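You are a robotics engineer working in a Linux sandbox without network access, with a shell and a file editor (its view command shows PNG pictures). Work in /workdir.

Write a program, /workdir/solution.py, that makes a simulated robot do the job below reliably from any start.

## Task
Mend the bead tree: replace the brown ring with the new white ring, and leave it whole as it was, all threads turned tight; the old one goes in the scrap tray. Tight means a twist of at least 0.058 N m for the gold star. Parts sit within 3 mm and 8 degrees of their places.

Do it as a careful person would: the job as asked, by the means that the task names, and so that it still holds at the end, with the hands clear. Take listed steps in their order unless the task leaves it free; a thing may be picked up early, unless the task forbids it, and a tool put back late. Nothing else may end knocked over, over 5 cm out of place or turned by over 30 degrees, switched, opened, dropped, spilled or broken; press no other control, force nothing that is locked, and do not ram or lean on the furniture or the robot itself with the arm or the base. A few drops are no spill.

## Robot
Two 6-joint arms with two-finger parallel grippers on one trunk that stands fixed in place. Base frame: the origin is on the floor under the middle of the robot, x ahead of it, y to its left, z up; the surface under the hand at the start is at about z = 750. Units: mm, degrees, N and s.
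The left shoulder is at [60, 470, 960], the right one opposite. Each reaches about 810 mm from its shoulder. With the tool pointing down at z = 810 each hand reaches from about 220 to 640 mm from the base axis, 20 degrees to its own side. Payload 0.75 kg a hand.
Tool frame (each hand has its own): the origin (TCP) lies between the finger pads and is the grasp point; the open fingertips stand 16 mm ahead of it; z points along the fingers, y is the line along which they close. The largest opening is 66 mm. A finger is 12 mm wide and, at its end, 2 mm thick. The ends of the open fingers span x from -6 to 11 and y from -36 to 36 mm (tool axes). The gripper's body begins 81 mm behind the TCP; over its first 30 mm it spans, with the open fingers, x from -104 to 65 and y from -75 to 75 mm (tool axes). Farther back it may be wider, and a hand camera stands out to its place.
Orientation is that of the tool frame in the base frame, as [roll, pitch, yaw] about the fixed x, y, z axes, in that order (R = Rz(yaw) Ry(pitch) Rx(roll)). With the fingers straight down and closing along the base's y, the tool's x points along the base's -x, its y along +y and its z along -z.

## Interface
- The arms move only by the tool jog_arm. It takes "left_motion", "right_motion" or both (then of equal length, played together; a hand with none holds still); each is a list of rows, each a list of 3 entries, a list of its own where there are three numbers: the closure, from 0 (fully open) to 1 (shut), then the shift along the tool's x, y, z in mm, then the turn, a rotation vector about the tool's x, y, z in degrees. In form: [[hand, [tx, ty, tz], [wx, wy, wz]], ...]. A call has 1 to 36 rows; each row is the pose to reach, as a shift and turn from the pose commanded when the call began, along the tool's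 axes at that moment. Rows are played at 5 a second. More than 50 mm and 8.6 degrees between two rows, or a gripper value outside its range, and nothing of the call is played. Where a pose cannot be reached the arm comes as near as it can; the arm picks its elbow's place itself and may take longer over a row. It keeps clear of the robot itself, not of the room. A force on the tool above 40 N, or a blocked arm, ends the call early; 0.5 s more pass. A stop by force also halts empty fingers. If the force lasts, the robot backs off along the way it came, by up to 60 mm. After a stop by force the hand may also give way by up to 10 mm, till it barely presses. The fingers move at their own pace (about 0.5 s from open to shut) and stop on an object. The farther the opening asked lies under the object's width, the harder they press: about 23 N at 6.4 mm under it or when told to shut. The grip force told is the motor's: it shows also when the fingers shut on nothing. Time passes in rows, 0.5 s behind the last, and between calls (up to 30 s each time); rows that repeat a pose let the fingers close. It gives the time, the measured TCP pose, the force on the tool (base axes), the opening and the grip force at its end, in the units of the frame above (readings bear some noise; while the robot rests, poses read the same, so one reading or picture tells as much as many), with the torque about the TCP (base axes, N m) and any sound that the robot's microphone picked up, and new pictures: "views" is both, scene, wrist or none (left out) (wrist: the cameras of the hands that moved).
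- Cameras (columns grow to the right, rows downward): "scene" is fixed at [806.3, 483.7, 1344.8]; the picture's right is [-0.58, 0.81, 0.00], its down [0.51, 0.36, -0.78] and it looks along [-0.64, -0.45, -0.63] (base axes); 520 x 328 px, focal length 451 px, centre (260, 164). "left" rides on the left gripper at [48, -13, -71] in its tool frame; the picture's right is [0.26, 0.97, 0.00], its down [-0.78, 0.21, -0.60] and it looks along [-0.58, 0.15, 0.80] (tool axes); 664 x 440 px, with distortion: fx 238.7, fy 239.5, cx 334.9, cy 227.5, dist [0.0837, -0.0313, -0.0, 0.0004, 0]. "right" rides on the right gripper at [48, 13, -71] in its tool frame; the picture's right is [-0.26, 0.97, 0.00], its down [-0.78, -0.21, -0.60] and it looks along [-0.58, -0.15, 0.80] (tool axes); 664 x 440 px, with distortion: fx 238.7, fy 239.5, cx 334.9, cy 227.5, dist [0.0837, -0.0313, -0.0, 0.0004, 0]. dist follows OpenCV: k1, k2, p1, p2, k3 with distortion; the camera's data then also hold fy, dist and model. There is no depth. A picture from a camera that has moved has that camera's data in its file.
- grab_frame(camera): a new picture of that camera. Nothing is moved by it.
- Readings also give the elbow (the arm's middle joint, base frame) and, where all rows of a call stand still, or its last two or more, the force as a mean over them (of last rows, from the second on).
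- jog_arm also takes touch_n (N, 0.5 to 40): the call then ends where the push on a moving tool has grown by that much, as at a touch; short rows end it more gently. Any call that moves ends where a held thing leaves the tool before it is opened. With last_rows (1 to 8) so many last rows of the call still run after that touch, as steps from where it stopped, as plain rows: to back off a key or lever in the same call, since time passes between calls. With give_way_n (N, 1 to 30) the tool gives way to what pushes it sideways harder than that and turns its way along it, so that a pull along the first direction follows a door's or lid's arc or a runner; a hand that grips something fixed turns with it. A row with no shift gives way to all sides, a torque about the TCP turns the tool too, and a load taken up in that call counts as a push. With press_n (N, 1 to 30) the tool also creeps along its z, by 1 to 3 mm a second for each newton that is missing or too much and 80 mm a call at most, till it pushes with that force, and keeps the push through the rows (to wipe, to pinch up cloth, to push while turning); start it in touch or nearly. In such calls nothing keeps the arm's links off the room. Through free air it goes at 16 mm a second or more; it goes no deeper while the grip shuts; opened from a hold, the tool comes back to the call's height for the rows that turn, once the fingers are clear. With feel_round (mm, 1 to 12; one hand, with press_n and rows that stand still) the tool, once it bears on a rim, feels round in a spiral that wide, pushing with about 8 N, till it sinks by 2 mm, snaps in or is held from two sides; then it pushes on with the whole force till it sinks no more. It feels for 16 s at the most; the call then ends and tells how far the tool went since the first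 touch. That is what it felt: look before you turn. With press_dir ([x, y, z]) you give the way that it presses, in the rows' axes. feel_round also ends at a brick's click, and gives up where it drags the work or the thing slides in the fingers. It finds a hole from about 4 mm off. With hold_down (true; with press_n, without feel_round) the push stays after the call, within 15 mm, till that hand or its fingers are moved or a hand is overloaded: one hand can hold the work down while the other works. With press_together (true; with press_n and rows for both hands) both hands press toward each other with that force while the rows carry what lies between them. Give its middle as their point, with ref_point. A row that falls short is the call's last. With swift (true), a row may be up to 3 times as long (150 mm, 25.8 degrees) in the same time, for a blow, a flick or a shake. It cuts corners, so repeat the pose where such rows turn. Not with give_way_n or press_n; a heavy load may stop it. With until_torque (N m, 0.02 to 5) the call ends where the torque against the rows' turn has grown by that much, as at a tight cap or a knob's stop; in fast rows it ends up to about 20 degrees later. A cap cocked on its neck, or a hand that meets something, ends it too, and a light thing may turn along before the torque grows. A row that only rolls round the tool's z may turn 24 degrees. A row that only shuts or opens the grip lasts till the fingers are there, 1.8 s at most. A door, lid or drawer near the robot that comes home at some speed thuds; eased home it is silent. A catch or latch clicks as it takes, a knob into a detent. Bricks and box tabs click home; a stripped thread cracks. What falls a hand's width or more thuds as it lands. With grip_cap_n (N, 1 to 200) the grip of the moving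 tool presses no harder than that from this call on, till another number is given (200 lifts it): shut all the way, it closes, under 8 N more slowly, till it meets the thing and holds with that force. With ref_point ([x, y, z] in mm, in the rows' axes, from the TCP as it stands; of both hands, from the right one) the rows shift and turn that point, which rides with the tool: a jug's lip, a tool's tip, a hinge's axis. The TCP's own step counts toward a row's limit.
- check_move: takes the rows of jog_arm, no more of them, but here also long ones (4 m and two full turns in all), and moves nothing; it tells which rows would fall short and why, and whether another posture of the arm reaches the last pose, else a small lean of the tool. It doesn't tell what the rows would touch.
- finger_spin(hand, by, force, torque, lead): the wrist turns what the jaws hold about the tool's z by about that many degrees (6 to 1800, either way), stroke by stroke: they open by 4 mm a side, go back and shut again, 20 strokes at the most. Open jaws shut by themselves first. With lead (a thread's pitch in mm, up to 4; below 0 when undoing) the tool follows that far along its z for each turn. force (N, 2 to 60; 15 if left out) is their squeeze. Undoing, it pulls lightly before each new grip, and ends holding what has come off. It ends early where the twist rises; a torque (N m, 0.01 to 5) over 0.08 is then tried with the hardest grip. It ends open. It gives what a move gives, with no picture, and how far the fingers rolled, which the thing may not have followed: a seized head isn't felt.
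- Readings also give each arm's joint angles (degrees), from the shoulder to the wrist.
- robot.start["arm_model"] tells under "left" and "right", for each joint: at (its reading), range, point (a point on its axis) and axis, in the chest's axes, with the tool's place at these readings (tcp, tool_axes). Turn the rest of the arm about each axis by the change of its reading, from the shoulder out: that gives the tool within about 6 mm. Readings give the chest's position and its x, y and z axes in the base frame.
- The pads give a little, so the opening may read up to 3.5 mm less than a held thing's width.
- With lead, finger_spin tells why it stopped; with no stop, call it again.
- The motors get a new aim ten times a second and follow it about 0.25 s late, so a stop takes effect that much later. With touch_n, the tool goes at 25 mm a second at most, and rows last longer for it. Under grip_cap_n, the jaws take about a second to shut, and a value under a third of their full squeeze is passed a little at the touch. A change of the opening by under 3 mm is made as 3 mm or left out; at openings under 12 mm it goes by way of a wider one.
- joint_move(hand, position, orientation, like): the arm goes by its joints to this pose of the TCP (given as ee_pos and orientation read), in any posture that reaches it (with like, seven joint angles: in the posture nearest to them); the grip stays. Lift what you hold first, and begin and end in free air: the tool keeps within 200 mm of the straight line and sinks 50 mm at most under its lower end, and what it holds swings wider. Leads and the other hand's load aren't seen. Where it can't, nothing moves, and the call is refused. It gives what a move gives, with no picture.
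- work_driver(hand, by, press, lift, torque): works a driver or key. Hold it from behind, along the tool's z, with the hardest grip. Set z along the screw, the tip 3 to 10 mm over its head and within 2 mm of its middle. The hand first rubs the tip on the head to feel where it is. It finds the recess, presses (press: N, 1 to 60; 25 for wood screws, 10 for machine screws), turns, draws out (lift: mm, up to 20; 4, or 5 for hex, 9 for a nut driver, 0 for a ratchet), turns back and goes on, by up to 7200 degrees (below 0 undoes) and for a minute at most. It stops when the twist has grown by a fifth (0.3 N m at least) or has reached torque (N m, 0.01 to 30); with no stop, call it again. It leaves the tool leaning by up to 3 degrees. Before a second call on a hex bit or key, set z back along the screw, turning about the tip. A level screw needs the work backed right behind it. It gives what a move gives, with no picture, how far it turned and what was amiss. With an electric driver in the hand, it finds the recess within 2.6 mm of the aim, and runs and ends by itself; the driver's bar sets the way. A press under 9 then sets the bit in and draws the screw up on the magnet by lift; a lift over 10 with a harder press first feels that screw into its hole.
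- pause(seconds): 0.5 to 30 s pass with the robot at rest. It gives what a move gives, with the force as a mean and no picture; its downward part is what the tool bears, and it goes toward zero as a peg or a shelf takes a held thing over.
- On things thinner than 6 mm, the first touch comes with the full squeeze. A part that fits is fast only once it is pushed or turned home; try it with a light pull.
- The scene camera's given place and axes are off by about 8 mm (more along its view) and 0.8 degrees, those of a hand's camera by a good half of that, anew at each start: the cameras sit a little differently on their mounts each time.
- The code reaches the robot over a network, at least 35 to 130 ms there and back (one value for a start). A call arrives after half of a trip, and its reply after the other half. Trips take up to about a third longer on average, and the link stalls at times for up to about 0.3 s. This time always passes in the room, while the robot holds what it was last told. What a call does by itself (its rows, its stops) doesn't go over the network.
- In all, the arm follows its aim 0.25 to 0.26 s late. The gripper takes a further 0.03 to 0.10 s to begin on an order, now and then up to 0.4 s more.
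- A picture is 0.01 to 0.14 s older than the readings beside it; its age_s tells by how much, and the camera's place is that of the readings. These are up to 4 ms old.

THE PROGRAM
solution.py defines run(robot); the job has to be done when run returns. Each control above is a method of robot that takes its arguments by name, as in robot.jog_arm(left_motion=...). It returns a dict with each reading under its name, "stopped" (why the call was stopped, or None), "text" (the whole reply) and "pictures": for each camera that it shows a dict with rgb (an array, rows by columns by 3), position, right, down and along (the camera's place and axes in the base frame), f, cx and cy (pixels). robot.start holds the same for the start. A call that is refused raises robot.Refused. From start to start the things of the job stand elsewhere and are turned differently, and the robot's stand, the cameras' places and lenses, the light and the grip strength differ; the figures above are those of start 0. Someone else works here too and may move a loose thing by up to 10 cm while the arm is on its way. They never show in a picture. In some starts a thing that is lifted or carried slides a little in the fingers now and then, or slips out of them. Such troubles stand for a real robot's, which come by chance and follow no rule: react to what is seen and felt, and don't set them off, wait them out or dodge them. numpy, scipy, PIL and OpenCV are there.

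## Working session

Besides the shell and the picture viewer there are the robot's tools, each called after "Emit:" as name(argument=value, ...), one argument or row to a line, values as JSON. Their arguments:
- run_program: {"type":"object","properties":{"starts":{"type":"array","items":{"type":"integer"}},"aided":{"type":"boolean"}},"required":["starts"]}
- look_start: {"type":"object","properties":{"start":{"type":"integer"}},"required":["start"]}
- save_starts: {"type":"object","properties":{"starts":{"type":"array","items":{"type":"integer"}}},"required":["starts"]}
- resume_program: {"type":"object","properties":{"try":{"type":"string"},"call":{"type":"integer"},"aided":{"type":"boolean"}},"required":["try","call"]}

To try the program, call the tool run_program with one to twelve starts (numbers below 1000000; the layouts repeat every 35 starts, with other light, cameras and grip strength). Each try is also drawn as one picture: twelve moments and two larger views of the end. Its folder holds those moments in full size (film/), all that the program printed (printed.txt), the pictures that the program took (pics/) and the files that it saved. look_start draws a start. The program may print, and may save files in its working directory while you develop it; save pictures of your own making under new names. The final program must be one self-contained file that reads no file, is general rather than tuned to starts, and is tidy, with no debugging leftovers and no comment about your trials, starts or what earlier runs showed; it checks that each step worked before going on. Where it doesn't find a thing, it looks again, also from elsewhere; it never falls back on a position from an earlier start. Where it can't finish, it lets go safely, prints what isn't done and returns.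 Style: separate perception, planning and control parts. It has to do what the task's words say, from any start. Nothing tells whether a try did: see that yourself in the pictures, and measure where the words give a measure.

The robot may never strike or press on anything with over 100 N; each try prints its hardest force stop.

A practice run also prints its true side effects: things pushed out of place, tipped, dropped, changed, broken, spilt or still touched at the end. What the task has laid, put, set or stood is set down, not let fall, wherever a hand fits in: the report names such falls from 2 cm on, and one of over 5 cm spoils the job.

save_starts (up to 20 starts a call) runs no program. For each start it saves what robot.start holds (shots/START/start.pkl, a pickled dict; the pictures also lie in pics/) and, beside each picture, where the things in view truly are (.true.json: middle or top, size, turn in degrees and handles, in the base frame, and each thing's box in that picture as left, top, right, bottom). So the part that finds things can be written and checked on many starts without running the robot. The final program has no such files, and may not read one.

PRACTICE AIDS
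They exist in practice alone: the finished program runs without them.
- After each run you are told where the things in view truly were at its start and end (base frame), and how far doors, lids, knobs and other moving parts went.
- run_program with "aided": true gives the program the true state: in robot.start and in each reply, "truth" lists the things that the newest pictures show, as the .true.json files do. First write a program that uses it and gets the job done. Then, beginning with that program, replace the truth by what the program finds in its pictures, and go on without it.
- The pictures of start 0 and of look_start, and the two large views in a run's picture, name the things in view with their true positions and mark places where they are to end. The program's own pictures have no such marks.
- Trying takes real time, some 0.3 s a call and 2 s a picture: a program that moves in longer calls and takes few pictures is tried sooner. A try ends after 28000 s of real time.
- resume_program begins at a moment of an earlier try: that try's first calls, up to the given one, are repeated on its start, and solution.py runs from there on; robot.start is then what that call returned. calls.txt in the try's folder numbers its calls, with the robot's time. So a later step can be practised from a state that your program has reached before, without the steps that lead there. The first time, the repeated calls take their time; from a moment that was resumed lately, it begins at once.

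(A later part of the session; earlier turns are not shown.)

Emit:
run_program(
  starts=[15,1],
  aided=true,
)

```text
start 15: the program ran to its end; ended at 582 s after 337 calls; force stops 3, the hardest at 40 N; side effects: tree worn was dropped, not set down; picture: runs/028_start15/film.png
truly, at the start (base frame, mm): large green bead ring middle [440.0, 20.0, 788.0], turned -90.0 degrees; white ring middle [371.0, 129.0, 754.0], turned 152.0 degrees; red bead ring middle [440.0, 20.0, 806.0], turned -90.0 degrees; blue bead ring middle [440.0, 20.0, 815.0], turned -90.0 degrees; small green bead ring middle [440.0, 20.0, 824.0], turned -90.0 degrees; gold star middle [440.0, 20.0, 845.0], turned -90.0 degrees; brown ring middle [440.0, 20.0, 797.0], turned -90.0 degrees; scrap tray top [360.0, -130.0, 754.0], turned -90.0 degrees; scrap tray middle [360.0, -130.0, 760.0], turned -90.0 degrees; black marble plinth middle [440.0, 20.0, 793.0], turned -90.0 degrees; bead spoon middle [535.0, -70.0, 757.0], turned -85.0 degrees; tare key middle [544.0, 259.0, 768.0], slid to -0.0 (shut 0.0, open 2.0); big-eye needle middle [684.0, -117.0, 860.0], turned -120.0 degrees; bead sorting dish middle [570.0, 70.0, 763.0], turned -90.0 degrees; zip bag with fine gold chain middle [589.0, -308.0, 751.0], turned -90.0 degrees; steel weighing cup middle [610.0, 175.0, 770.0], turned -90.0 degrees
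truly, at the end (base frame, mm): large green bead ring middle [434.0, 59.0, 788.0], turned -92.0 degrees; white ring middle [371.0, 129.0, 754.0], turned 152.0 degrees; blue bead ring middle [325.0, 250.0, 754.0], turned -94.0 degrees; gold star middle [384.0, 208.0, 766.0], turned -1.0 degrees; brown ring middle [344.0, -105.0, 758.0], turned -37.0 degrees; scrap tray top [360.0, -130.0, 754.0], turned -90.0 degrees; scrap tray middle [360.0, -130.0, 760.0], turned -90.0 degrees; black marble plinth middle [435.0, 59.0, 793.0], turned -91.0 degrees; bead spoon middle [535.0, -70.0, 757.0], turned -85.0 degrees; bead sorting dish middle [570.0, 70.0, 763.0], turned -90.0 degrees; navy gift box lid middle [560.0, -485.0, 777.0], turned -90.0 degrees; navy gift box middle [560.0, -485.0, 765.0], turned -90.0 degrees; big-eye needle middle [684.0, -117.0, 860.0], turned -120.0 degrees; zip bag with fine gold chain middle [589.0, -308.0, 751.0], turned -90.0 degrees; pearl stringing needle middle [692.0, -111.0, 831.0], turned -120.0 degrees; zip bag with silver chain middle [647.0, -173.0, 752.0], turned -90.0 degrees
truly, parts that move: tare key slides from 0 (shut) to 2 (open) mm: -0 at the start, -0 to -0 on the way, -0 at the end; zip bag with fine gold chain mouth turns from -60 (shut) to 60 (open) degrees: -0 at the start, -0 to -0 on the way, -0 at the end
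pped in row 7 (left hand): the held thing left the tool; the commanded pose is now the measured one
 335  579  recover
Traceback (most recent call last):
  File "solution.py", line 1836, in run
    try: (EXPERIMENT or _run)(Spy(robot))
         ~~~~~~~~~~~~~~~~~~~~^^^^^^^^^^^^
  File "solution.py", line 1734, in run
    job.attempt(action)
    ~~~~~~~~~~~^^^^^^^^
  File "solution.py", line 1433, in attempt
    raise Trouble("it went wrong too often")
<run_path>.Trouble: it went wrong too often

start 1: the program ran to its end; ended at 1131 s after 682 calls; force stops 0; side effects: none; picture: runs/028_start1/film.png
truly, at the start (base frame, mm): large green bead ring middle [390.0, 70.0, 788.0], turned -90.0 degrees; white ring middle [250.0, 236.0, 754.0], turned 118.0 degrees; red bead ring middle [390.0, 70.0, 806.0], turned -90.0 degrees; blue bead ring middle [390.0, 70.0, 815.0], turned -90.0 degrees; small green bead ring middle [390.0, 70.0, 824.0], turned -90.0 degrees; gold star middle [390.0, 70.0, 845.0], turned -90.0 degrees; brown ring middle [390.0, 70.0, 797.0], turned -90.0 degrees; scrap tray top [310.0, -80.0, 754.0], turned -90.0 degrees; tare key middle [494.0, 309.0, 768.0], slid to -0.0 (shut 0.0, open 2.0); scrap tray middle [310.0, -80.0, 760.0], turned -90.0 degrees; black marble plinth middle [390.0, 70.0, 793.0], turned -90.0 degrees; steel weighing cup middle [560.0, 225.0, 770.0], turned -90.0 degrees; bead sorting dish middle [520.0, 120.0, 763.0], turned -90.0 degrees; gram scale middle [548.0, 350.0, 761.0], turned -90.0 degrees; bead spoon middle [485.0, -20.0, 757.0], turned -85.0 degrees; big-eye needle middle [634.0, -67.0, 860.0], turned -120.0 degrees
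truly, at the end (base frame, mm): large green bead ring middle [388.0, 76.0, 788.0], turned -90.0 degrees; white ring middle [388.0, 76.0, 797.0], turned 118.0 degrees; red bead ring middle [388.0, 76.0, 806.0], turned -78.0 degrees; blue bead ring middle [388.0, 77.0, 815.0], turned -85.0 degrees; small green bead ring middle [388.0, 76.0, 824.0], turned -91.0 degrees; gold star middle [388.0, 76.0, 845.0], turned -45.0 degrees; brown ring middle [310.0, -81.0, 758.0], turned -90.0 degrees; scrap tray top [310.0, -74.0, 754.0], turned -90.0 degrees; navy gift box lid middle [510.0, -435.0, 777.0], turned -90.0 degrees; tare key middle [494.0, 309.0, 768.0], slid to -0.0 (shut 0.0, open 2.0); navy gift box middle [510.0, -435.0, 765.0], turned -90.0 degrees; gram scale middle [548.0, 350.0, 761.0], turned -90.0 degrees; yellow polishing cloth middle [323.0, 608.0, 751.0], its own corners [[230.0, 697.0, 751.0], [234.0, 520.0, 752.0], [411.0, 522.0, 753.0], [407.0, 699.0, 751.0]], 100% lying open; display board middle [500.0, 550.0, 750.0], turned -86.0 degrees; steel weighing cup middle [560.0, 225.0, 770.0], turned -90.0 degrees; zip bag with fine gold chain mouth middle [583.0, -256.0, 751.0], turned to -0.0 degrees (shut -60.0, open 60.0)
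truly, parts that move: tare key slides from 0 (shut) to 2 (open) mm: -0 at the start, -0 to -0 on the way, -0 at the end; zip bag with fine gold chain mouth turns from -60 (shut) to 60 (open) degrees: -0 at the start, -0 to -0 on the way, -0 at the end
 grew by the amount asked; the commanded pose is now the measured one q [50. 38.  0. 71. -0. 73.  5.] F [2.2, -2.1, 0.2]
 676 1118   turned 90 True z 40.6 hd 0 q6 5 gold st [388, 76, 845] y-45 t0 | black m [388, 76, 793] y-90 t0
 681 1126      ~ survey  0.79 [389.94  81.97 783.37] [0.55 0.14] 0.8 0.7 0.8 0.8 0.9 0.9
 681 1126   survey True [390.91  82.21 783.5 ] lean [-1.6  -1.71 -0.02] off [ 0.47 -0.19 -0.3  -0.26  0.15 -0.14  0.1   0.4   0.06  0.   -0.17  0.06] black m [388, 76, 793] y-90 t0
```

```bash
cd /workdir; ls; wc -l src/*.py dev/*; ls runs | tail -20
```

```text
__pycache__
dev
pics
runs
shots
solution.py
src
start0
tools_truth.py
     83 src/a_head.py
    127 src/b_models.py
    582 src/c_percep.py
    300 src/d_control.py
    113 src/e_plan.py
    527 src/f_job.py
     21 dev/an_fric.py
     15 dev/an_fric2.py
     44 dev/base.py
     12 dev/build.py
     38 dev/dbg.py
     25 dev/e1.py
     32 dev/e10.py
     26 dev/e2.py
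     25 dev/e3.py
     27 dev/e4.py
     15 dev/e5.py
     17 dev/e6.py
     48 dev/e7.py
     45 dev/e8.py
     33 dev/e9.py
     18 dev/exp.py
      0 dev/fingerV.pkl
     59 dev/fit_fingers.py
     23 dev/fit_fingers2.py
     22 dev/fit_ring.py
     20 dev/fit_rod.py
     33 dev/fit_star.py
     53 dev/fit_tree.py
     34 dev/fit_tree2.py
     19 dev/fit_tree3.py
     32 dev/geo.py
     22 dev/kin.py
     14 dev/lib.py
     18 dev/look.py
      2 dev/mk.sh
     13 dev/mkres.py
     12 dev/mont.py
      6 dev/mq.py
      6 dev/mv.py
      3 dev/p0.pkl
      3 dev/p1.pkl
      3 dev/show.sh
      0 dev/src_v1
     15 dev/t1.py
      7 dev/t2.py
     29 dev/t3.py
     37 dev/t4.py
      8 dev/t5.py
     16 dev/t_coarse.py
    103 dev/wrap.py
   2785 total
015_start7
015_start9
016_start15
017_start15
018_start1
018_start11
018_start15
019_start1
019_start11
020_start11
020_start15
021_start15
022_start15
023_start15
024_start1
025_start1
026_start1
027_start1
028_start1
028_start15wc: dev/src_v1: Is a directory
```

```bash
cd /workdir; cat src/a_head.py src/b_models.py
```

```text
"""Mend the bead tree: swap its brown ring for the new white one.

Units are mm and degrees.  A pose is a 4x4 matrix.  The file has four parts:
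models of the things, perception, control of a hand, and the plan of the job.
"""
from dataclasses import dataclass, field, replace
from functools import partial

import cv2
import numpy as np
from scipy.optimize import least_squares
from scipy.spatial import ConvexHull
from scipy.spatial.transform import Rotation

# ---------------------------------------------------------------------------
# Geometry
# ---------------------------------------------------------------------------

UP = np.array([0.0, 0.0, 1.0])


def pose(rot=None, at=(0, 0, 0)):
    out = np.eye(4)
    out[:3, 3] = at
    if rot is not None:
        out[:3, :3] = rot
    return out


def shift(x=0.0, y=0.0, z=0.0):
    return pose(at=(x, y, z))


def turn(vector):
    """Rotation matrix of a rotation vector in degrees."""
    return Rotation.from_rotvec(np.array(vector, float), degrees=True).as_matrix()


def turn_of(rot):
    """Rotation vector in degrees of a rotation matrix."""
    return Rotation.from_matrix(rot[:3, :3]).as_rotvec(degrees=True)


def spin(degrees):
    return pose(turn([0, 0, degrees]))


def heading_of(frame):
    """How far a level pose is turned about the vertical."""
    return float(np.degrees(np.arctan2(-frame[0, 1], frame[1, 1])))


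def inverse(frame):
    return pose(frame[:3, :3].T, -frame[:3, :3].T @ frame[:3, 3])


def apply(frame, points):
    return np.asarray(points, float) @ frame[:3, :3].T + frame[:3, 3]


def unit(vectors):
    vectors = np.asarray(vectors, float)
    return vectors / np.maximum(np.linalg.norm(vectors, axis=-1, keepdims=True), 1e-9)


def angle_between(a, b):
    return float(np.degrees(np.arccos(np.clip(unit(a) @ unit(b), -1, 1))))


def aligning(a, b):
    """The least rotation that takes direction a to direction b."""
    return turn(unit(np.cross(a, b)) * angle_between(a, b))


def circle(radius, count, z=0.0):
    a = np.arange(count) * 2 * np.pi / count
    return np.c_[radius * np.cos(a), radius * np.sin(a), np.full(count, z)]


def wrap(degrees, period=360.0):
    return (degrees + period / 2) % period - period / 2


# ---------------------------------------------------------------------------
# Models of the things
# ---------------------------------------------------------------------------

GREY, GREEN, RED, BLUE, GOLD, BROWN, DULL = range(7)
COLOURS = np.array([[100, 100, 100], [25, 100, 55], [150, 35, 45], [45, 75, 160],
                    [170, 140, 50], [95, 78, 58], [60, 50, 30]], np.float32)
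VIVID = [GREEN, RED, BLUE, GOLD]
TINTS = COLOURS - COLOURS.mean(axis=1, keepdims=True)


class Hull:
    """A convex solid of one colour, given by its corners."""

    def __init__(self, corners, colour):
        hull = ConvexHull(corners)
        self.colour = colour
        self.middle = np.mean(corners, axis=0)
        self.radius = np.linalg.norm(corners - self.middle, axis=1).max()
        _, first, face = np.unique(hull.equations.round(4) + 0.0, axis=0,
                                   return_index=True, return_inverse=True)
        self.planes = hull.equations[first]
        face = face.ravel()
        ends, sides = [], []
        for i, (triangle, neighbours) in enumerate(zip(hull.simplices, hull.neighbors)):
            for k, j in enumerate(neighbours):
                if i < j and face[i] != face[j]:
                    ends.append(corners[np.delete(triangle, k)])
                    sides.append((face[i], face[j]))
        self.edges, self.edge_faces = np.array(ends), np.array(sides)


def cylinder(radius, low, high, colour, sides=32):
    radius /= np.cos(np.pi / sides) ** (2 / 3)
    return Hull(np.vstack([circle(radius, sides, low), circle(radius, sides, high)]), colour)


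@dataclass(eq=False)
class Shape:
    """A rigid thing made of equal balls and convex solids."""
    name: str
    hulls: list
    balls: np.ndarray = field(default_factory=lambda: np.zeros((0, 3)))
    ball_radius: float = 0.0
    ball_colour: int = GREY
    width: float = 0.0          # what the jaws close on
    period: float = 360.0       # it looks the same after this turn about its axis


RING_HEIGHT = 9.0
BEAD_RADIUS = 4.2


def bead_ring(name, beads, bead_circle, colour):
    """A ring about its middle: beads round a gold disc whose wall looks dark."""
    top, disc = RING_HEIGHT / 2, bead_circle - 3.33
    hulls = [cylinder(disc, top - 0.1, top, GOLD), cylinder(disc - 0.1, -top, top - 0.1, DULL, 16)]
    return Shape(name, hulls, circle(bead_circle, beads), BEAD_RADIUS, colour,
                 2 * bead_circle + 7, 360 / beads)


BASE_RING = bead_ring("large green ring", 17, 24.93, GREEN)
BROWN_RING = bead_ring("brown ring", 14, 20.93, BROWN)
WHITE_RING = bead_ring("white ring", 14, 20.93, GREY)
RED_RING = bead_ring("red ring", 11, 16.93, RED)
BLUE_RING = bead_ring("blue ring", 8, 12.9, BLUE)
TOP_RING = bead_ring("small green ring", 5, 9.16, GREEN)


def covered(ring):
    """A ring as it looks under another part, with its disc in the dark."""
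    return replace(ring, hulls=ring.hulls[1:2])


def gold_star():
    """The star about the middle of its foot: a domed hub, and a plate in the x-z plane."""
    def point(radius, degrees):
        return [radius * np.sin(np.radians(degrees)), 18.7 + radius * np.cos(np.radians(degrees))]

    dome = [circle(6.5 * np.cos(a), 24, 8.3 + 5.8 * np.sin(a)) for a in np.radians([0, 20, 40, 60])]
    hulls = [Hull(np.vstack([circle(6.5, 24)] + dome), GOLD)]
    for a in range(0, 360, 72):
        kite = [point(-1.0, a), point(8.2, a - 36), point(14.6, a), point(8.2, a + 36)]
        hulls.append(Hull(np.array([[x, y, z] for x, z in kite for y in (-2.7, 2.7)]), GOLD))
    return Shape("gold star", hulls, width=6.0, period=180.0)


STAR = gold_star()

# Heights on the tree, from the middle of its lowest ring.
TABLE_LEVEL = -38.5
STAR_SEAT = 40.5
ROD_TOP = 47.5
STAR_FREE = 44.9        # where the star's foot rests when its thread has run out
PITCH = 0.7

ROD = Shape("rod", [cylinder(1.7, 4.5, ROD_TOP - 7, GOLD, 12),
                    Hull(np.vstack([circle(1.9, 12, ROD_TOP - 7), circle(1.9, 12, ROD_TOP - 1),
                                    circle(1.2, 12, ROD_TOP)]), GOLD)])

PLINTH_SIZE = np.array([130.0, 46.0])
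PLINTH_TOP = np.array([[x, y, -RING_HEIGHT / 2] for x in np.linspace(-0.5, 0.5, 14) * PLINTH_SIZE[0]
                       for y in np.linspace(-0.5, 0.5, 6) * PLINTH_SIZE[1]])
TREE_BULK = Shape("tree with a margin", [
    Hull(np.array([[x * (PLINTH_SIZE[0] / 2 + 8), y * (PLINTH_SIZE[1] / 2 + 8), z]
                   for x in (-1, 1) for y in (-1, 1) for z in (TABLE_LEVEL, 0)]), GREY),
    Hull(np.vstack([circle(38, 16), circle(20, 16, STAR_SEAT + 38)]), GREY)])

TRAY_SIZE, TRAY_FLOOR, TRAY_RIM = (110.0, 90.0), 4.0, 20.0

# The end of the finger on the +y side, in the tool frame, with the jaws shut.
TIP_Z = 17.0
TIP_X = 4.0
FINGER_END = np.array([[5.05, 0, 0.07], [-5.0, 0, -0.07], [4.9, 1.84, 0.07], [-5.0, 1.84, -0.07],
                       [8.8, 1.88, -19.9], [-11.95, 1.88, -20.15], [8.8, 10.5, -19.9],
                       [-11.95, 10.5, -20.15]]) + [TIP_X, 0, TIP_Z]


def finger(side, length):
    tip, root = FINGER_END[:4], FINGER_END[4:]
    corners = np.vstack([tip, tip + (root - tip) * length / 20]) * [1, side, 1]
    return Shape("finger", [Hull(corners, GREY)])


FINGERS = {side: finger(side, 45.0) for side in (1, -1)}
```

```bash
cd /workdir; cat src/c_percep.py
```

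```text
# ---------------------------------------------------------------------------
# Perception
# ---------------------------------------------------------------------------

def sample(image, pixels):
    pixels = np.asarray(pixels, np.float32)
    return cv2.remap(image, pixels[..., 0], pixels[..., 1], cv2.INTER_LINEAR,
                     borderMode=cv2.BORDER_REPLICATE)


def colour_maps(rgb):
    """How much each pixel is green, red, blue and gold (0 to 1), along a last axis."""
    hue, saturation, value = cv2.split(cv2.cvtColor(rgb / 255, cv2.COLOR_RGB2HSV))
    vivid = np.clip((saturation - 0.15) / 0.15, 0, 1) * np.clip((saturation * value - 0.04) / 0.06, 0, 1)
    return np.stack([vivid * np.clip((width - abs(wrap(hue - middle))) / 8, 0, 1)
                     for middle, width in ((143, 42), (354, 24), (224, 30), (47, 17))], axis=-1)


class View:
    """A picture with the table balanced to one grey, its lens, and its camera's pose."""

    TABLE_GREY = 150.0

    def __init__(self, picture, camera=None, fingers=()):
        self.focal = np.array([picture["f"], picture.get("fy", picture["f"])])
        self.centre = np.array([picture["cx"], picture["cy"]])
        self.distortion = np.array(picture.get("dist", np.zeros(5)), float)
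        if camera is None:
            axes = np.array([picture["right"], picture["down"], picture["along"]]).T
            camera = pose(Rotation.from_matrix(axes).as_matrix(), picture["position"])
        self.camera = camera
        self.fingers = list(fingers)
        rgb = picture["rgb"].astype(np.float32)
        coarse = rgb[::4, ::4].reshape(-1, 3)
        light = coarse.min(axis=1)
        table = np.median(coarse[light > 0.75 * np.percentile(light, 90)], axis=0)
        self.rgb = rgb * (self.TABLE_GREY / table)
        self.grey = self.rgb.mean(axis=2)
        self.tint = cv2.GaussianBlur(self.rgb - self.grey[..., None], (0, 0), 0.6)
        self.colours = colour_maps(cv2.GaussianBlur(self.rgb, (0, 0), 0.6))
        self.size = np.array(self.grey.shape[::-1])

    @property
    def eye(self):
        return self.camera[:3, 3]

    def project(self, points):
        local = apply(inverse(self.camera), points)
        flat = local[..., :2] / np.maximum(local[..., 2:], 1e-3)
        r2 = np.minimum((flat ** 2).sum(axis=-1, keepdims=True), 2.6)
        k1, k2, p1, p2, k3 = self.distortion
        skew = 2 * flat * (flat @ [p2, p1])[..., None] + r2 * [p2, p1]
        return (flat * (1 + r2 * (k1 + r2 * (k2 + r2 * k3))) + skew) * self.focal + self.centre

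    def rays(self, pixels):
        flat = cv2.undistortPoints(((pixels - self.centre) / self.focal).reshape(-1, 1, 2),
                                   np.eye(3), self.distortion).reshape(-1, 2)
        return unit(np.c_[flat, np.ones(len(flat))]) @ self.camera[:3, :3].T

    def inside(self, pixels, margin=0):
        return ((pixels >= margin) & (pixels <= self.size - 1 - margin)).all(axis=-1)

    def on_level(self, pixels, height):
        """Where the rays of these pixels meet a level plane."""
        rays = self.rays(np.asarray(pixels, float))
        return self.eye + rays * ((height - self.eye[2]) / np.minimum(rays[:, 2:], -1e-3))

    def pixels_per_mm(self, point):
        return self.focal[0] / apply(inverse(self.camera), point)[2]


def cast(bodies, eye, rays):
    """Depth, colour and number of the first solid that each ray meets among (shape, pose)s."""
    depth = np.full(len(rays), np.inf)
    colour = np.full(len(rays), GREY)
    solid = np.full(len(rays), -1)

    def record(which, distance, number, hue):
        nearer = distance < depth[which]
        which = which[nearer]
        depth[which], colour[which] = distance[nearer], hue
        solid[which] = np.broadcast_to(number, nearer.shape)[nearer]

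    for index, (shape, frame) in enumerate(bodies):
        origin, along = apply(inverse(frame), eye), rays @ frame[:3, :3]
        if len(shape.balls):
            to_balls = shape.balls - origin
            reach = along @ to_balls.T
            chord = shape.ball_radius ** 2 - (to_balls ** 2).sum(axis=1) + reach ** 2
            hits = np.where(chord > 0, reach - np.sqrt(np.maximum(chord, 0)), np.inf)
            record(np.arange(len(rays)), hits.min(axis=1), 100 * index + hits.argmin(axis=1),
                   shape.ball_colour)
        for k, hull in enumerate(shape.hulls):
            to_hull = hull.middle - origin
            which = np.flatnonzero(to_hull @ to_hull - (along @ to_hull) ** 2 < hull.radius ** 2)
            slope = along[which] @ hull.planes[:, :3].T
            crossing = -(hull.planes[:, :3] @ origin + hull.planes[:, 3]) / (slope + 1e-12)
            enter = np.where(slope < 0, crossing, -np.inf).max(axis=1)
            leave = np.where(slope >= 0, crossing, np.inf).min(axis=1)
            record(which, np.where((enter < leave) & (enter > 0), enter, np.inf),
                   100 * index + 50 + k, hull.colour)
    return depth, colour, solid


def outline(shape, frame, eye, spacing=1.2):
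    """Points on the outlines of a shape's solids, their outward directions and solid numbers."""
    origin = apply(inverse(frame), eye)
    points, outward, solid = [], [], []
    if len(shape.balls):
        sight = unit(shape.balls - origin)
        across = unit(np.cross(sight, [0.6, 0.8, 0.01]))
        ring = circle(1.0, int(2 * np.pi * shape.ball_radius / spacing))
        out = ring[:, :1, None] * across + ring[:, 1:2, None] * np.cross(sight, across)
        points.append((shape.balls + out * shape.ball_radius).reshape(-1, 3))
        outward.append(out.reshape(-1, 3))
        solid.append(np.tile(np.arange(len(shape.balls)), len(ring)))
    for k, hull in enumerate(shape.hulls):
        facing = hull.planes[:, :3] @ origin + hull.planes[:, 3] > 0
        edges = hull.edges[facing[hull.edge_faces[:, 0]] != facing[hull.edge_faces[:, 1]]]
        span = edges[:, 1] - edges[:, 0]
        counts = (np.linalg.norm(span, axis=1) / spacing + 0.7).astype(int)
        if not counts.sum():
            continue
        which = np.repeat(np.arange(len(edges)), counts)
        part = np.concatenate([(np.arange(n) + 0.5) / n for n in counts if n])
        on_edge = edges[which, 0] + span[which] * part[:, None]
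        out = unit(np.cross(span[which], on_edge - origin))
        points.append(on_edge)
        outward.append(out * np.sign(((on_edge - hull.middle) * out).sum(axis=1))[:, None])
        solid.append(np.full(len(on_edge), 50 + k))
    return apply(frame, np.vstack(points)), np.vstack(outward) @ frame[:3, :3].T, np.concatenate(solid)


def image_normals(view, points, outward):
    """Pixels of outline points and the outline's unit normals there."""
    pixels = view.project(points)
    tangent = view.project(points + 0.05 * np.cross(outward, unit(points - view.eye))) - pixels
    normals = unit(tangent[:, ::-1] * [1, -1])
    sense = ((view.project(points + 0.05 * outward) - pixels) * normals).sum(axis=1)
    return pixels, normals * np.sign(sense)[:, None]


def falling_edges(profiles, steps):
    """Place and strength of the steepest fall in each row, sampled at half pixels."""
    fall = profiles[:, :-4] - profiles[:, 4:]
    steps = steps[2:-2]
    peak = np.clip((fall * (1 - 0.4 * (steps / steps[-1]) ** 2)).argmax(axis=1), 1, len(steps) - 2)
    before, at, after = (fall[np.arange(len(fall)), peak + k] for k in (-1, 0, 1))
    nudge = np.clip(0.5 * (before - after) / np.minimum(before - 2 * at + after, -1e-6), -1, 1)
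    return steps[peak] + 0.5 * nudge, at


@dataclass
class Edges:
    """Visible outline points of some bodies and how far off each is seen in the picture."""
    points: np.ndarray
    normals: np.ndarray
    body: np.ndarray
    offset: np.ndarray
    found: np.ndarray

    def match(self, body=None, within=0.8):
        """Share of the expected outline that the picture confirms."""
        chosen = np.ones(len(self.body), bool) if body is None else self.body == body
        return float((self.found & (abs(self.offset) < within))[chosen].sum() / max(chosen.sum(), 12))


def seek_edges(view, bodies, others, reach):
    """Look for the colour edges of bodies within reach pixels; others only hide or back them."""
    parts = [outline(shape, frame, view.eye) for shape, frame in bodies]
    points, outward = (np.vstack([part[k] for part in parts]) for k in (0, 1))
    solid = np.concatenate([100 * i + part[2] for i, part in enumerate(parts)])
    pixels, normals = image_normals(view, points, outward)
    scene = list(bodies) + list(others) + view.fingers
    _, front, first = cast(scene, view.eye, view.rays(pixels - 1.2 * normals))
    depth, back, _ = cast(scene, view.eye, view.rays(pixels + 1.2 * normals))
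    contrast = TINTS[front] - TINTS[back]
    keep = ((first == solid) & (depth > np.linalg.norm(points - view.eye, axis=1) - 1.5)
            & (np.linalg.norm(contrast, axis=1) > 40) & view.inside(pixels, 4))
    points, pixels, normals, contrast = points[keep], pixels[keep], normals[keep], contrast[keep]
    if not keep.any():
        return Edges(points, normals, solid[keep], np.zeros(0), np.zeros(0, bool))
    steps = np.arange(-reach - 1, reach + 1.01, 0.5)
    tints = sample(view.tint, pixels[:, None] + steps[:, None] * normals[:, None])
    profiles = (tints * contrast[:, None]).sum(axis=2) / (contrast ** 2).sum(axis=1)[:, None]
    offset, strength = falling_edges(profiles, steps)
    return Edges(points, normals, solid[keep] // 100, offset, strength > 0.12)


@dataclass
class Fit:
    """Pose of a group of parts, the parts as (shape, pose in the group), and the evidence."""
    frame: np.ndarray
    parts: list
    edges: Edges

    @property
    def at(self):
        return self.frame[:3, 3]

    @property
    def axis(self):
        return self.frame[:3, 2]

    @property
    def bodies(self):
        return [(shape, self.frame @ place) for shape, place in self.parts]

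    @property
    def match(self):
        return self.edges.match()


def refine(view, frame, parts, others=(), spread=(8, 8, 8, 4, 4, 30), play=0.0, reaches=(4, 3, 2, 1.5, 1.5)):
    """Fit a group's pose, and each part's place in it, to the colour edges in a view.

    spread is how far the pose may plausibly be from the given one, in the group's own axes;
    play is the same for each part's x, y, z and spin.
    """
    start, parts, count = frame, list(parts), len(parts)
    slack = np.r_[spread, np.broadcast_to(play, (count, 4)).ravel()]
    stiffness = 1 / np.maximum(slack, 1e-3) ** 2
    own = np.zeros(4 * count)
    for reach in reaches:
        edges = seek_edges(view, [(shape, frame @ place) for shape, place in parts], others, reach)
        points, normals, body, offset = (a[edges.found] for a in (
            edges.points, edges.normals, edges.body, edges.offset))
        if len(points) < 8:
            break
        axes, pixels = frame[:3, :3].T, view.project(points)
        pull = np.stack([((view.project(points + 0.01 * a) - pixels) * normals).sum(axis=1)
                         for a in axes], axis=1) / 0.01
        twist = np.radians(np.cross(apply(inverse(frame), points), pull))
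        each = (body[:, None] == np.arange(count))[..., None] * np.c_[pull, twist[:, 2]][:, None]
        jacobian = np.c_[pull, twist, each.reshape(len(points), -1)]
        moved = inverse(start) @ frame
        drift, step = np.r_[moved[:3, 3], turn_of(moved), own], np.zeros(len(slack))
        for scale in (reach, reach / 2, reach / 3, reach / 4, reach / 4):
            weight = 4 / (1 + ((jacobian @ step - offset) / scale) ** 2)
            step = np.linalg.solve(jacobian.T @ (jacobian * weight[:, None]) + np.diag(stiffness),
                                   jacobian.T @ (weight * offset) - stiffness * drift)
        frame = frame @ pose(turn(step[3:6]), step[:3])
        parts = [(shape, shift(x, y, z) @ place @ spin(a))
                 for (shape, place), (x, y, z, a) in zip(parts, step[6:].reshape(-1, 4))]
        own += step[6:]
    return Fit(frame, parts, seek_edges(view, [(s, frame @ p) for s, p in parts], others, 1.5))


def slide(view, frame, parts, others=(), reach=15.0, depths=(0,)):
    """Shift a group by up to reach mm across the view to where its colours match best.

    Returns the pose and the share of its colours that is seen there.
    """
    best, sight = (-np.inf, frame, 0.0), unit(frame[:3, 3] - view.eye)
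    for depth in depths:
        trial = shift(*(depth * sight)) @ frame
        bodies = [(shape, trial @ place) for shape, place in parts]
        rim = view.project(np.vstack([outline(s, f, view.eye, 3.0)[0] for s, f in bodies]))
        low, high = np.floor(rim.min(axis=0)) - 5, np.ceil(rim.max(axis=0)) + 5
        if (high - low).max() > 400 or not view.inside(rim).any():
            continue
        grid = np.stack(np.meshgrid(np.arange(low[0], high[0]), np.arange(low[1], high[1])), axis=-1)
        _, colour, solid = cast(bodies + list(others) + view.fingers, view.eye, view.rays(grid))
        own = (solid >= 0) & (solid < 100 * len(bodies))
        template = np.where(colour[:, None] == VIVID, 1.0, -0.5)
        template[solid < 0, VIVID.index(RED)] = 0
        template *= np.where(own, ~np.isin(colour, (BROWN, DULL)), solid < 0)[:, None]
        template = template.reshape(*grid.shape[:2], 4).astype(np.float32)
        margin = int(reach * view.pixels_per_mm(trial[:3, 3])) + 1
        window = np.stack(np.meshgrid(np.arange(low[0] - margin, high[0] + margin),
                                      np.arange(low[1] - margin, high[1] + margin)), axis=-1)
        seen = sample(view.colours, window) * view.inside(window)[..., None].astype(np.float32)
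        scores, area = cv2.matchTemplate(seen, template, cv2.TM_CCORR), (template > 0).sum()
        row, column = np.unravel_index(scores.argmax(), scores.shape)
        if scores.max() - 0.4 * area > best[0]:
            middle = trial[:3, 3] + trial[:3, 2] * np.mean([place[2, 3] for _, place in parts])
            ray = view.rays(view.project(middle) + [column - margin, row - margin])[0]
            step = view.eye + ray * np.linalg.norm(middle - view.eye) - middle
            best = (scores.max() - 0.4 * area, shift(*step) @ trial, scores.max() / max(area, 30))
    return best[1:]


def best_spins(view, frame, parts, others=()):
    """Spin each part of a group about its axis to where its outline matches best."""
    def spun(share):
        return [(shape, place @ spin(share * shape.period)) for shape, place in parts]

    shares = np.arange(8) / 8
    scores = []
    for share in shares:
        edges = seek_edges(view, [(s, frame @ p) for s, p in spun(share)], others, 3)
        scores.append([edges.match(k, 1.0) + edges.match(k, 2.0) for k in range(len(parts))])
    return [spun(shares[best])[k] for k, best in enumerate(np.argmax(scores, axis=0))]


def nominal_mount(side):
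    """The hand camera's pose in the tool frame, by design."""
    s = 1 if side == "left" else -1
    axes = np.array([[0.2555 * s, 0.9668, 0], [-0.7763, 0.2052 * s, -0.5962], [-0.5764, 0.1523 * s, 0.8029]])
    return pose(Rotation.from_matrix(axes.T).as_matrix(), (48.0, -13.0 * s, -71.0))


def finger_bodies(tool, opening):
    return [(shape, tool @ shift(y=side * opening / 2)) for side, shape in FINGERS.items()]


def find_mount(pictures, side):
    """The camera's true pose in the tool frame from (picture, opening)s that show the fingertips.

    Returns it with the share of the fingers' outline that was confirmed.
    """
    nominal = nominal_mount(side)
    views = [View(picture, nominal) for picture, _ in pictures]

    def mount(x):
        return pose(turn(x[3:]) @ nominal[:3, :3], nominal[:3, 3] + x[:3])

    def tips(view, opening):
        parts = [outline(shape, frame, view.eye, 0.8) for shape, frame in finger_bodies(np.eye(4), opening)]
        points, outward = (np.vstack([part[k] for part in parts]) for k in (0, 1))
        return points[points[:, 2] > TIP_Z - 20], outward[points[:, 2] > TIP_Z - 20]

    grid = np.stack(np.meshgrid(*[np.arange(-15, 15.1, 1.5)] * 3), axis=-1).reshape(-1, 3)
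    scores = np.zeros(len(grid))
    for view, (_, opening) in zip(views, pictures):
        points, outward = (a[::3] for a in tips(view, opening))
        _, normals = image_normals(view, points, outward)
        pixels = view.project(points - grid[:, None])
        soft = np.minimum(cv2.GaussianBlur(view.grey, (0, 0), 1.5), 100)
        scores += (sample(soft, pixels + 3 * normals) - sample(soft, pixels - 3 * normals)).mean(axis=1)
    x = np.r_[grid[scores.argmax()], 0, 0, 0]
    for reach in (5, 3, 2):
        seen, expected = [], 0
        for view, (_, opening) in zip(views, pictures):
            view.camera = mount(x)
            points, outward = tips(view, opening)
            pixels, normals = image_normals(view, points, outward)
            steps = np.arange(-reach - 1, reach + 1.01, 0.5)
            offset, strength = falling_edges(
                -sample(view.grey, pixels[:, None] + steps[:, None] * normals[:, None]), steps)
            clear = strength > 12
            seen.append((points[clear], (pixels + offset[:, None] * normals)[clear], normals[clear]))
            expected += len(points)

        def misfit(x):
            for view in views:
                view.camera = mount(x)
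            return np.concatenate([((view.project(points) - pixels) * normals).sum(axis=1)
                                   for view, (points, pixels, normals) in zip(views, seen)] + [x[3:]])

        result = least_squares(misfit, x, loss="soft_l1", f_scale=0.3)
        x = result.x
    return mount(x), float((abs(result.fun) < 0.7).sum() / expected)


class Overhead:
    """A view redrawn as seen from straight above, true to scale for things at one height."""

    CELL = 2.0
    GRID = np.stack(np.meshgrid(np.arange(100.0, 800.0, CELL), np.arange(-500.0, 600.0, CELL),
                                indexing="ij"), axis=-1)

    def __init__(self, view, height):
        self.points = np.dstack([self.GRID, np.full(self.GRID.shape[:2], height)])
        self.pixels = view.project(self.points)
        local = apply(inverse(view.camera), self.points)
        self.seen = view.inside(self.pixels, 2) & (1.55 * local[..., 2] > np.hypot(local[..., 0], local[..., 1]))
        self.grey = self.redraw(view.grey / view.TABLE_GREY)
        self.colours = dict(zip(VIVID, cv2.split(self.redraw(view.colours))))

    def redraw(self, image):
        drawn = sample(image, self.pixels)
        drawn[~self.seen] = 0
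        return drawn

    def mean(self, layer, outer, inner=-1.0):
        """Mean of a layer over the ring between these radii round each cell."""
        steps = np.arange(-(outer // self.CELL), outer // self.CELL + 1) * self.CELL
        radius = np.hypot(*np.meshgrid(steps, steps))
        kernel = ((radius <= outer) & (radius > inner)).astype(np.float32)
        return cv2.filter2D(layer.astype(np.float32), -1, kernel / kernel.sum(), borderType=cv2.BORDER_CONSTANT)

    def peaks(self, scores, least, count=4):
        """The best (score, place)s of a layer, 30 mm apart at least."""
        scores, found = scores.copy(), []
        while len(found) < count and scores.max() >= least:
            place = self.GRID.reshape(-1, 2)[scores.argmax()]
            found.append((float(scores.max()), place))
            scores[np.linalg.norm(self.GRID - place, axis=2) < 30] = -1
        return found


def spot_rings(view, ring, table):
    """(score, place)s where this ring seems to lie on the table."""
    above = Overhead(view, table + RING_HEIGHT)
    disc, gold = ring.hulls[0].radius, above.colours[GOLD]
    if ring.ball_colour in VIVID:
        beads = 2 * above.mean(above.colours[ring.ball_colour], disc + 7, disc + 1)
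    else:
        plain = above.seen * (1 - sum(above.colours[colour] for colour in (GREEN, RED, BLUE)))
        light = above.mean(above.grey, disc + 7, disc + 2) / np.maximum(
            above.mean(np.minimum(above.grey, 1), disc + 20, disc + 12), 0.3)
        beads = above.mean(plain, disc + 7, disc + 1) * (0.5 + 4 * (light - 0.7) * (1 if ring is WHITE_RING else -1))
    spill = above.mean(gold, disc + 14, disc + (9 if ring is BROWN_RING else 4))
    scores = (above.mean(gold, disc - 1) - 3 * spill) * np.clip(beads, 0, 1)
    return above.peaks(cv2.GaussianBlur(scores, (0, 0), 0.7), 0.45)


def spot_trees(view, parts, table):
    """(score, pose)s where a tree of these parts seems to stand, the best first."""
    above, found = Overhead(view, table - TABLE_LEVEL), []
    green = above.mean(above.colours[GREEN], 30) - above.mean(above.colours[GREEN], 60, 45)
    for _, place in above.peaks(green, 0.04, 6):
        frame, score = slide(view, shift(*place, table - TABLE_LEVEL), parts, reach=35)
        at = view.on_level(view.project(frame[:3, 3]), table - TABLE_LEVEL)[0]
        found.append((score, shift(*at)))
    return sorted((f for f in found if f[0] > 0.3), key=lambda f: -f[0])


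def spot_stars(view, table):
    """(score, place)s of small gold things without beads round them."""
    above = Overhead(view, table + 15)
    gold, beads = above.colours[GOLD], sum(above.colours[colour] for colour in (GREEN, RED, BLUE))
    scores = 1.5 * above.mean(gold, 9) - 3 * above.mean(gold, 30, 15) - 3 * above.mean(beads, 18)
    return above.peaks(scores, 0.3)


def spot_tray(view, table):
    """The pose of the red tray's floor (x along its length), or None; it may be partly hidden."""
    above, best = Overhead(view, table + TRAY_RIM - 4), (0.3, None)
    red = above.colours[RED]
    plain = ((above.grey > 0.5) & (sum(above.colours.values()) < 0.1)).astype(np.float32)
    cells = np.stack(np.meshgrid(*[np.arange(-42, 43) * above.CELL] * 2, indexing="ij"), axis=-1)
    for heading in range(0, 180, 6):
        outside = (abs(cells @ turn([0, 0, heading])[:2, :2]) - np.array(TRAY_SIZE) / 2).max(axis=-1)
        within = np.clip(0.5 - outside / above.CELL, 0, 1).astype(np.float32)
        border = (1 - within) * (outside < 14)
        scores = (cv2.filter2D(red - 0.7 * plain, -1, within, borderType=cv2.BORDER_CONSTANT)
                  + cv2.filter2D(0.1 * plain - red, -1, border, borderType=cv2.BORDER_CONSTANT)) / within.sum()
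        if scores.max() > best[0]:
            place = above.GRID.reshape(-1, 2)[scores.argmax()]
            best = (scores.max(), shift(*place, table + TRAY_FLOOR) @ spin(heading))
    return best[1]


class Clearance:
    """How far each place on the table lies from anything that isn't plain table in a view."""

    def __init__(self, view, table, ignored=()):
        above = Overhead(view, table)
        shade = cv2.GaussianBlur(np.log(view.grey + 10), (0, 0), 1.0)
        slope = np.hypot(cv2.Sobel(shade, -1, 1, 0), cv2.Sobel(shade, -1, 0, 1)) / 8
        tint = np.linalg.norm(view.tint, axis=2) / (view.grey + 10)
        plain = (above.grey > 0.5) & (above.redraw(slope) < 0.045) & (above.redraw(tint) < 0.16)
        if ignored:
            rays = unit(above.points - view.eye).reshape(-1, 3)
            plain |= cast(ignored, view.eye, rays)[2].reshape(plain.shape) >= 0
        marks = cv2.morphologyEx((~plain).astype(np.uint8), cv2.MORPH_CLOSE, np.ones((3, 3)))
        _, labels, stats, _ = cv2.connectedComponentsWithStats(marks)
        free = (marks == 0) | (stats[labels, cv2.CC_STAT_AREA] <= 20)
        _, labels, stats, _ = cv2.connectedComponentsWithStats(free.astype(np.uint8), connectivity=4)
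        largest = np.argmax(np.r_[-1, stats[1:, cv2.CC_STAT_AREA]])
        self.map = cv2.distanceTransform((free & (labels == largest)).astype(np.uint8), cv2.DIST_L2, 5) * above.CELL

    def at(self, points):
        cells = np.round((np.asarray(points)[..., :2] - Overhead.GRID[0, 0]) / Overhead.CELL).astype(int)
        cells = np.clip(cells, 0, np.array(self.map.shape) - 1)
        return self.map[cells[..., 0], cells[..., 1]]


def fit_loose(view, shape, at, reach=12.0):
    """Fit a ring or the star that stands level near a point, at whatever turn.

    The slim star tells little of its distance, so its height is taken as given.
    """
    parts, fits = [(shape, np.eye(4))], []
    for heading in range(0, 180, 30) if shape is STAR else (0,):
        frame, _ = slide(view, shift(*at) @ spin(heading), parts, reach=reach,
                         depths=(0,) if shape is STAR else (-8, 0, 8))
        if shape is STAR:
            frame[:3, 3] = view.on_level(view.project(frame[:3, 3]), at[2])[0]
        elif shape.ball_colour in VIVID:
            frame = frame @ best_spins(view, frame, parts)[0][1]
        fits.append(refine(view, frame, parts, spread=(5, 5, 0.02 if shape is STAR else 5, 2, 2, 20)))
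    return max(fits, key=lambda fit: fit.match)


def fit_held(view, shape, frame, others=()):
    """Fit a part in the fingers: near where it was if it matches there, else wherever it has slid."""
    parts = [(shape, np.eye(4))]
    spread = (1.5, 1.5, 0.02, 0.1, 2, 0.1) if shape is STAR else (1.5, 1.5, 1.5, 2, 2, 5)
    fit = refine(view, frame, parts, others, spread, reaches=(3, 2, 1.5))
    if fit.match > 0.6:
        return fit
    frame, _ = slide(view, frame, parts, others, 10.0, (-4, 0, 4))
    slid = refine(view, frame, parts, others, (4, 4, 4, 10, 10, 15))
    return slid if slid.match > fit.match + 0.1 else fit


class Tree:
    """What is on the rod, from the bottom up, and where the whole stands."""

    def __init__(self, frame):
        rings = (BASE_RING, BROWN_RING, RED_RING, BLUE_RING, TOP_RING)
        self.frame = frame
        self.parts = [(ring, shift(z=RING_HEIGHT * k)) for k, ring in enumerate(rings)]
        self.parts.append((STAR, shift(z=STAR_SEAT)))

    @property
    def at(self):
        return self.frame[:3, 3]

    @property
    def top(self):
        return self.parts[-1][0]

    @property
    def top_frame(self):
        return self.frame @ self.parts[-1][1]

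    @property
    def star_height(self):
        return self.parts[-1][1][2, 3]

    @property
    def model(self):
        """The parts as they look, with the rod where it shows."""
        shown = [(covered(shape), place) for shape, place in self.parts[:-1]] + self.parts[-1:]
        return shown if self.top is STAR else shown + [(ROD, np.eye(4))]

    @property
    def bodies(self):
        return [(shape, self.frame @ place) for shape, place in self.model]

    def on_rod(self, height):
        return apply(self.frame, [0, 0, height])

    def survey(self, view, others, reach, tilt):
        """Fit the tree and the places of its parts to a view in which other bodies hide little of it."""
        frame, _ = slide(view, self.frame, self.model, others, reach, (-reach / 2, 0, reach / 2))
        parts = [(shape, shift(z=place[2, 3]) @ pose(place[:3, :3])) for shape, place in self.model]
        play = [(0.3, 0.3, 1.5, 10) if shape is STAR else (0, 0, 0, 0) if shape is ROD else (0.5, 0.5, 0, 10)
                for shape, _ in parts]
        spread = (8, 8, 8, tilt, tilt, 0)
        frame = refine(view, frame, best_spins(view, frame, parts, others), others, spread, (0, 0, 0, 10)).frame
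        return refine(view, frame, best_spins(view, frame, parts, others), others, spread, play)

    def track(self, view, others=(), reach=0.0, lifted=0.0):
        """Fit the upright tree as one piece; it may have slid by reach or have been lifted."""
        frames = [self.frame] + [shift(z=lifted) @ self.frame] * bool(lifted)
        frames += [slide(view, frame, self.model, others, reach)[0] for frame in frames if reach]
        play = [(0, 0, 0, 8 if shape is STAR else 0.1) for shape, _ in self.model]
        fits = [refine(view, frame, self.model, others, (4, 4, 1.5, 0, 0, 5), play, (3, 2, 1.5, 1.5))
                for frame in frames]
        if max(fit.match for fit in fits) < 0.55:
            fits += [refine(view, frame, best_spins(view, frame, self.model, others), others,
                            (4, 4, 1.5, 0, 0, 0), (0, 0, 0, 10)) for frame in frames]
        return max(fits, key=lambda fit: fit.match)

    def align_with_plinth(self, view):
        """Turn the tree's frame so that its x axis lies along the dark plinth."""
        light = cv2.GaussianBlur(np.clip(view.grey / view.TABLE_GREY, 0.6, 0.85), (0, 0), 2)

        def lightness(degrees):
            points = apply(self.frame @ spin(degrees), PLINTH_TOP)
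            pixels = view.project(points)
            clear = cast(self.bodies + view.fingers, view.eye, unit(points - view.eye))[2] < 0
            return np.r_[sample(light, pixels[None])[0][clear & view.inside(pixels)], 0.85].mean()

        turned = spin(min(range(-90, 90, 2), key=lightness))
        self.frame = self.frame @ turned
        self.parts = [(shape, inverse(turned) @ place) for shape, place in self.parts]

    def turn_star(self, degrees):
        """Take note that the star was turned clockwise, down its thread."""
        height = np.clip(self.star_height - PITCH * degrees / 360, STAR_SEAT, STAR_FREE)
        self.parts[-1] = STAR, shift(z=height) @ spin(heading_of(self.parts[-1][1]) - degrees)

    def accept(self, fit):
        self.frame = fit.frame
        self.parts = [(shape, shift(z=old[2, 3] - new[2, 3]) @ new)
                      for (shape, old), (_, new) in zip(self.parts, fit.parts)]
```

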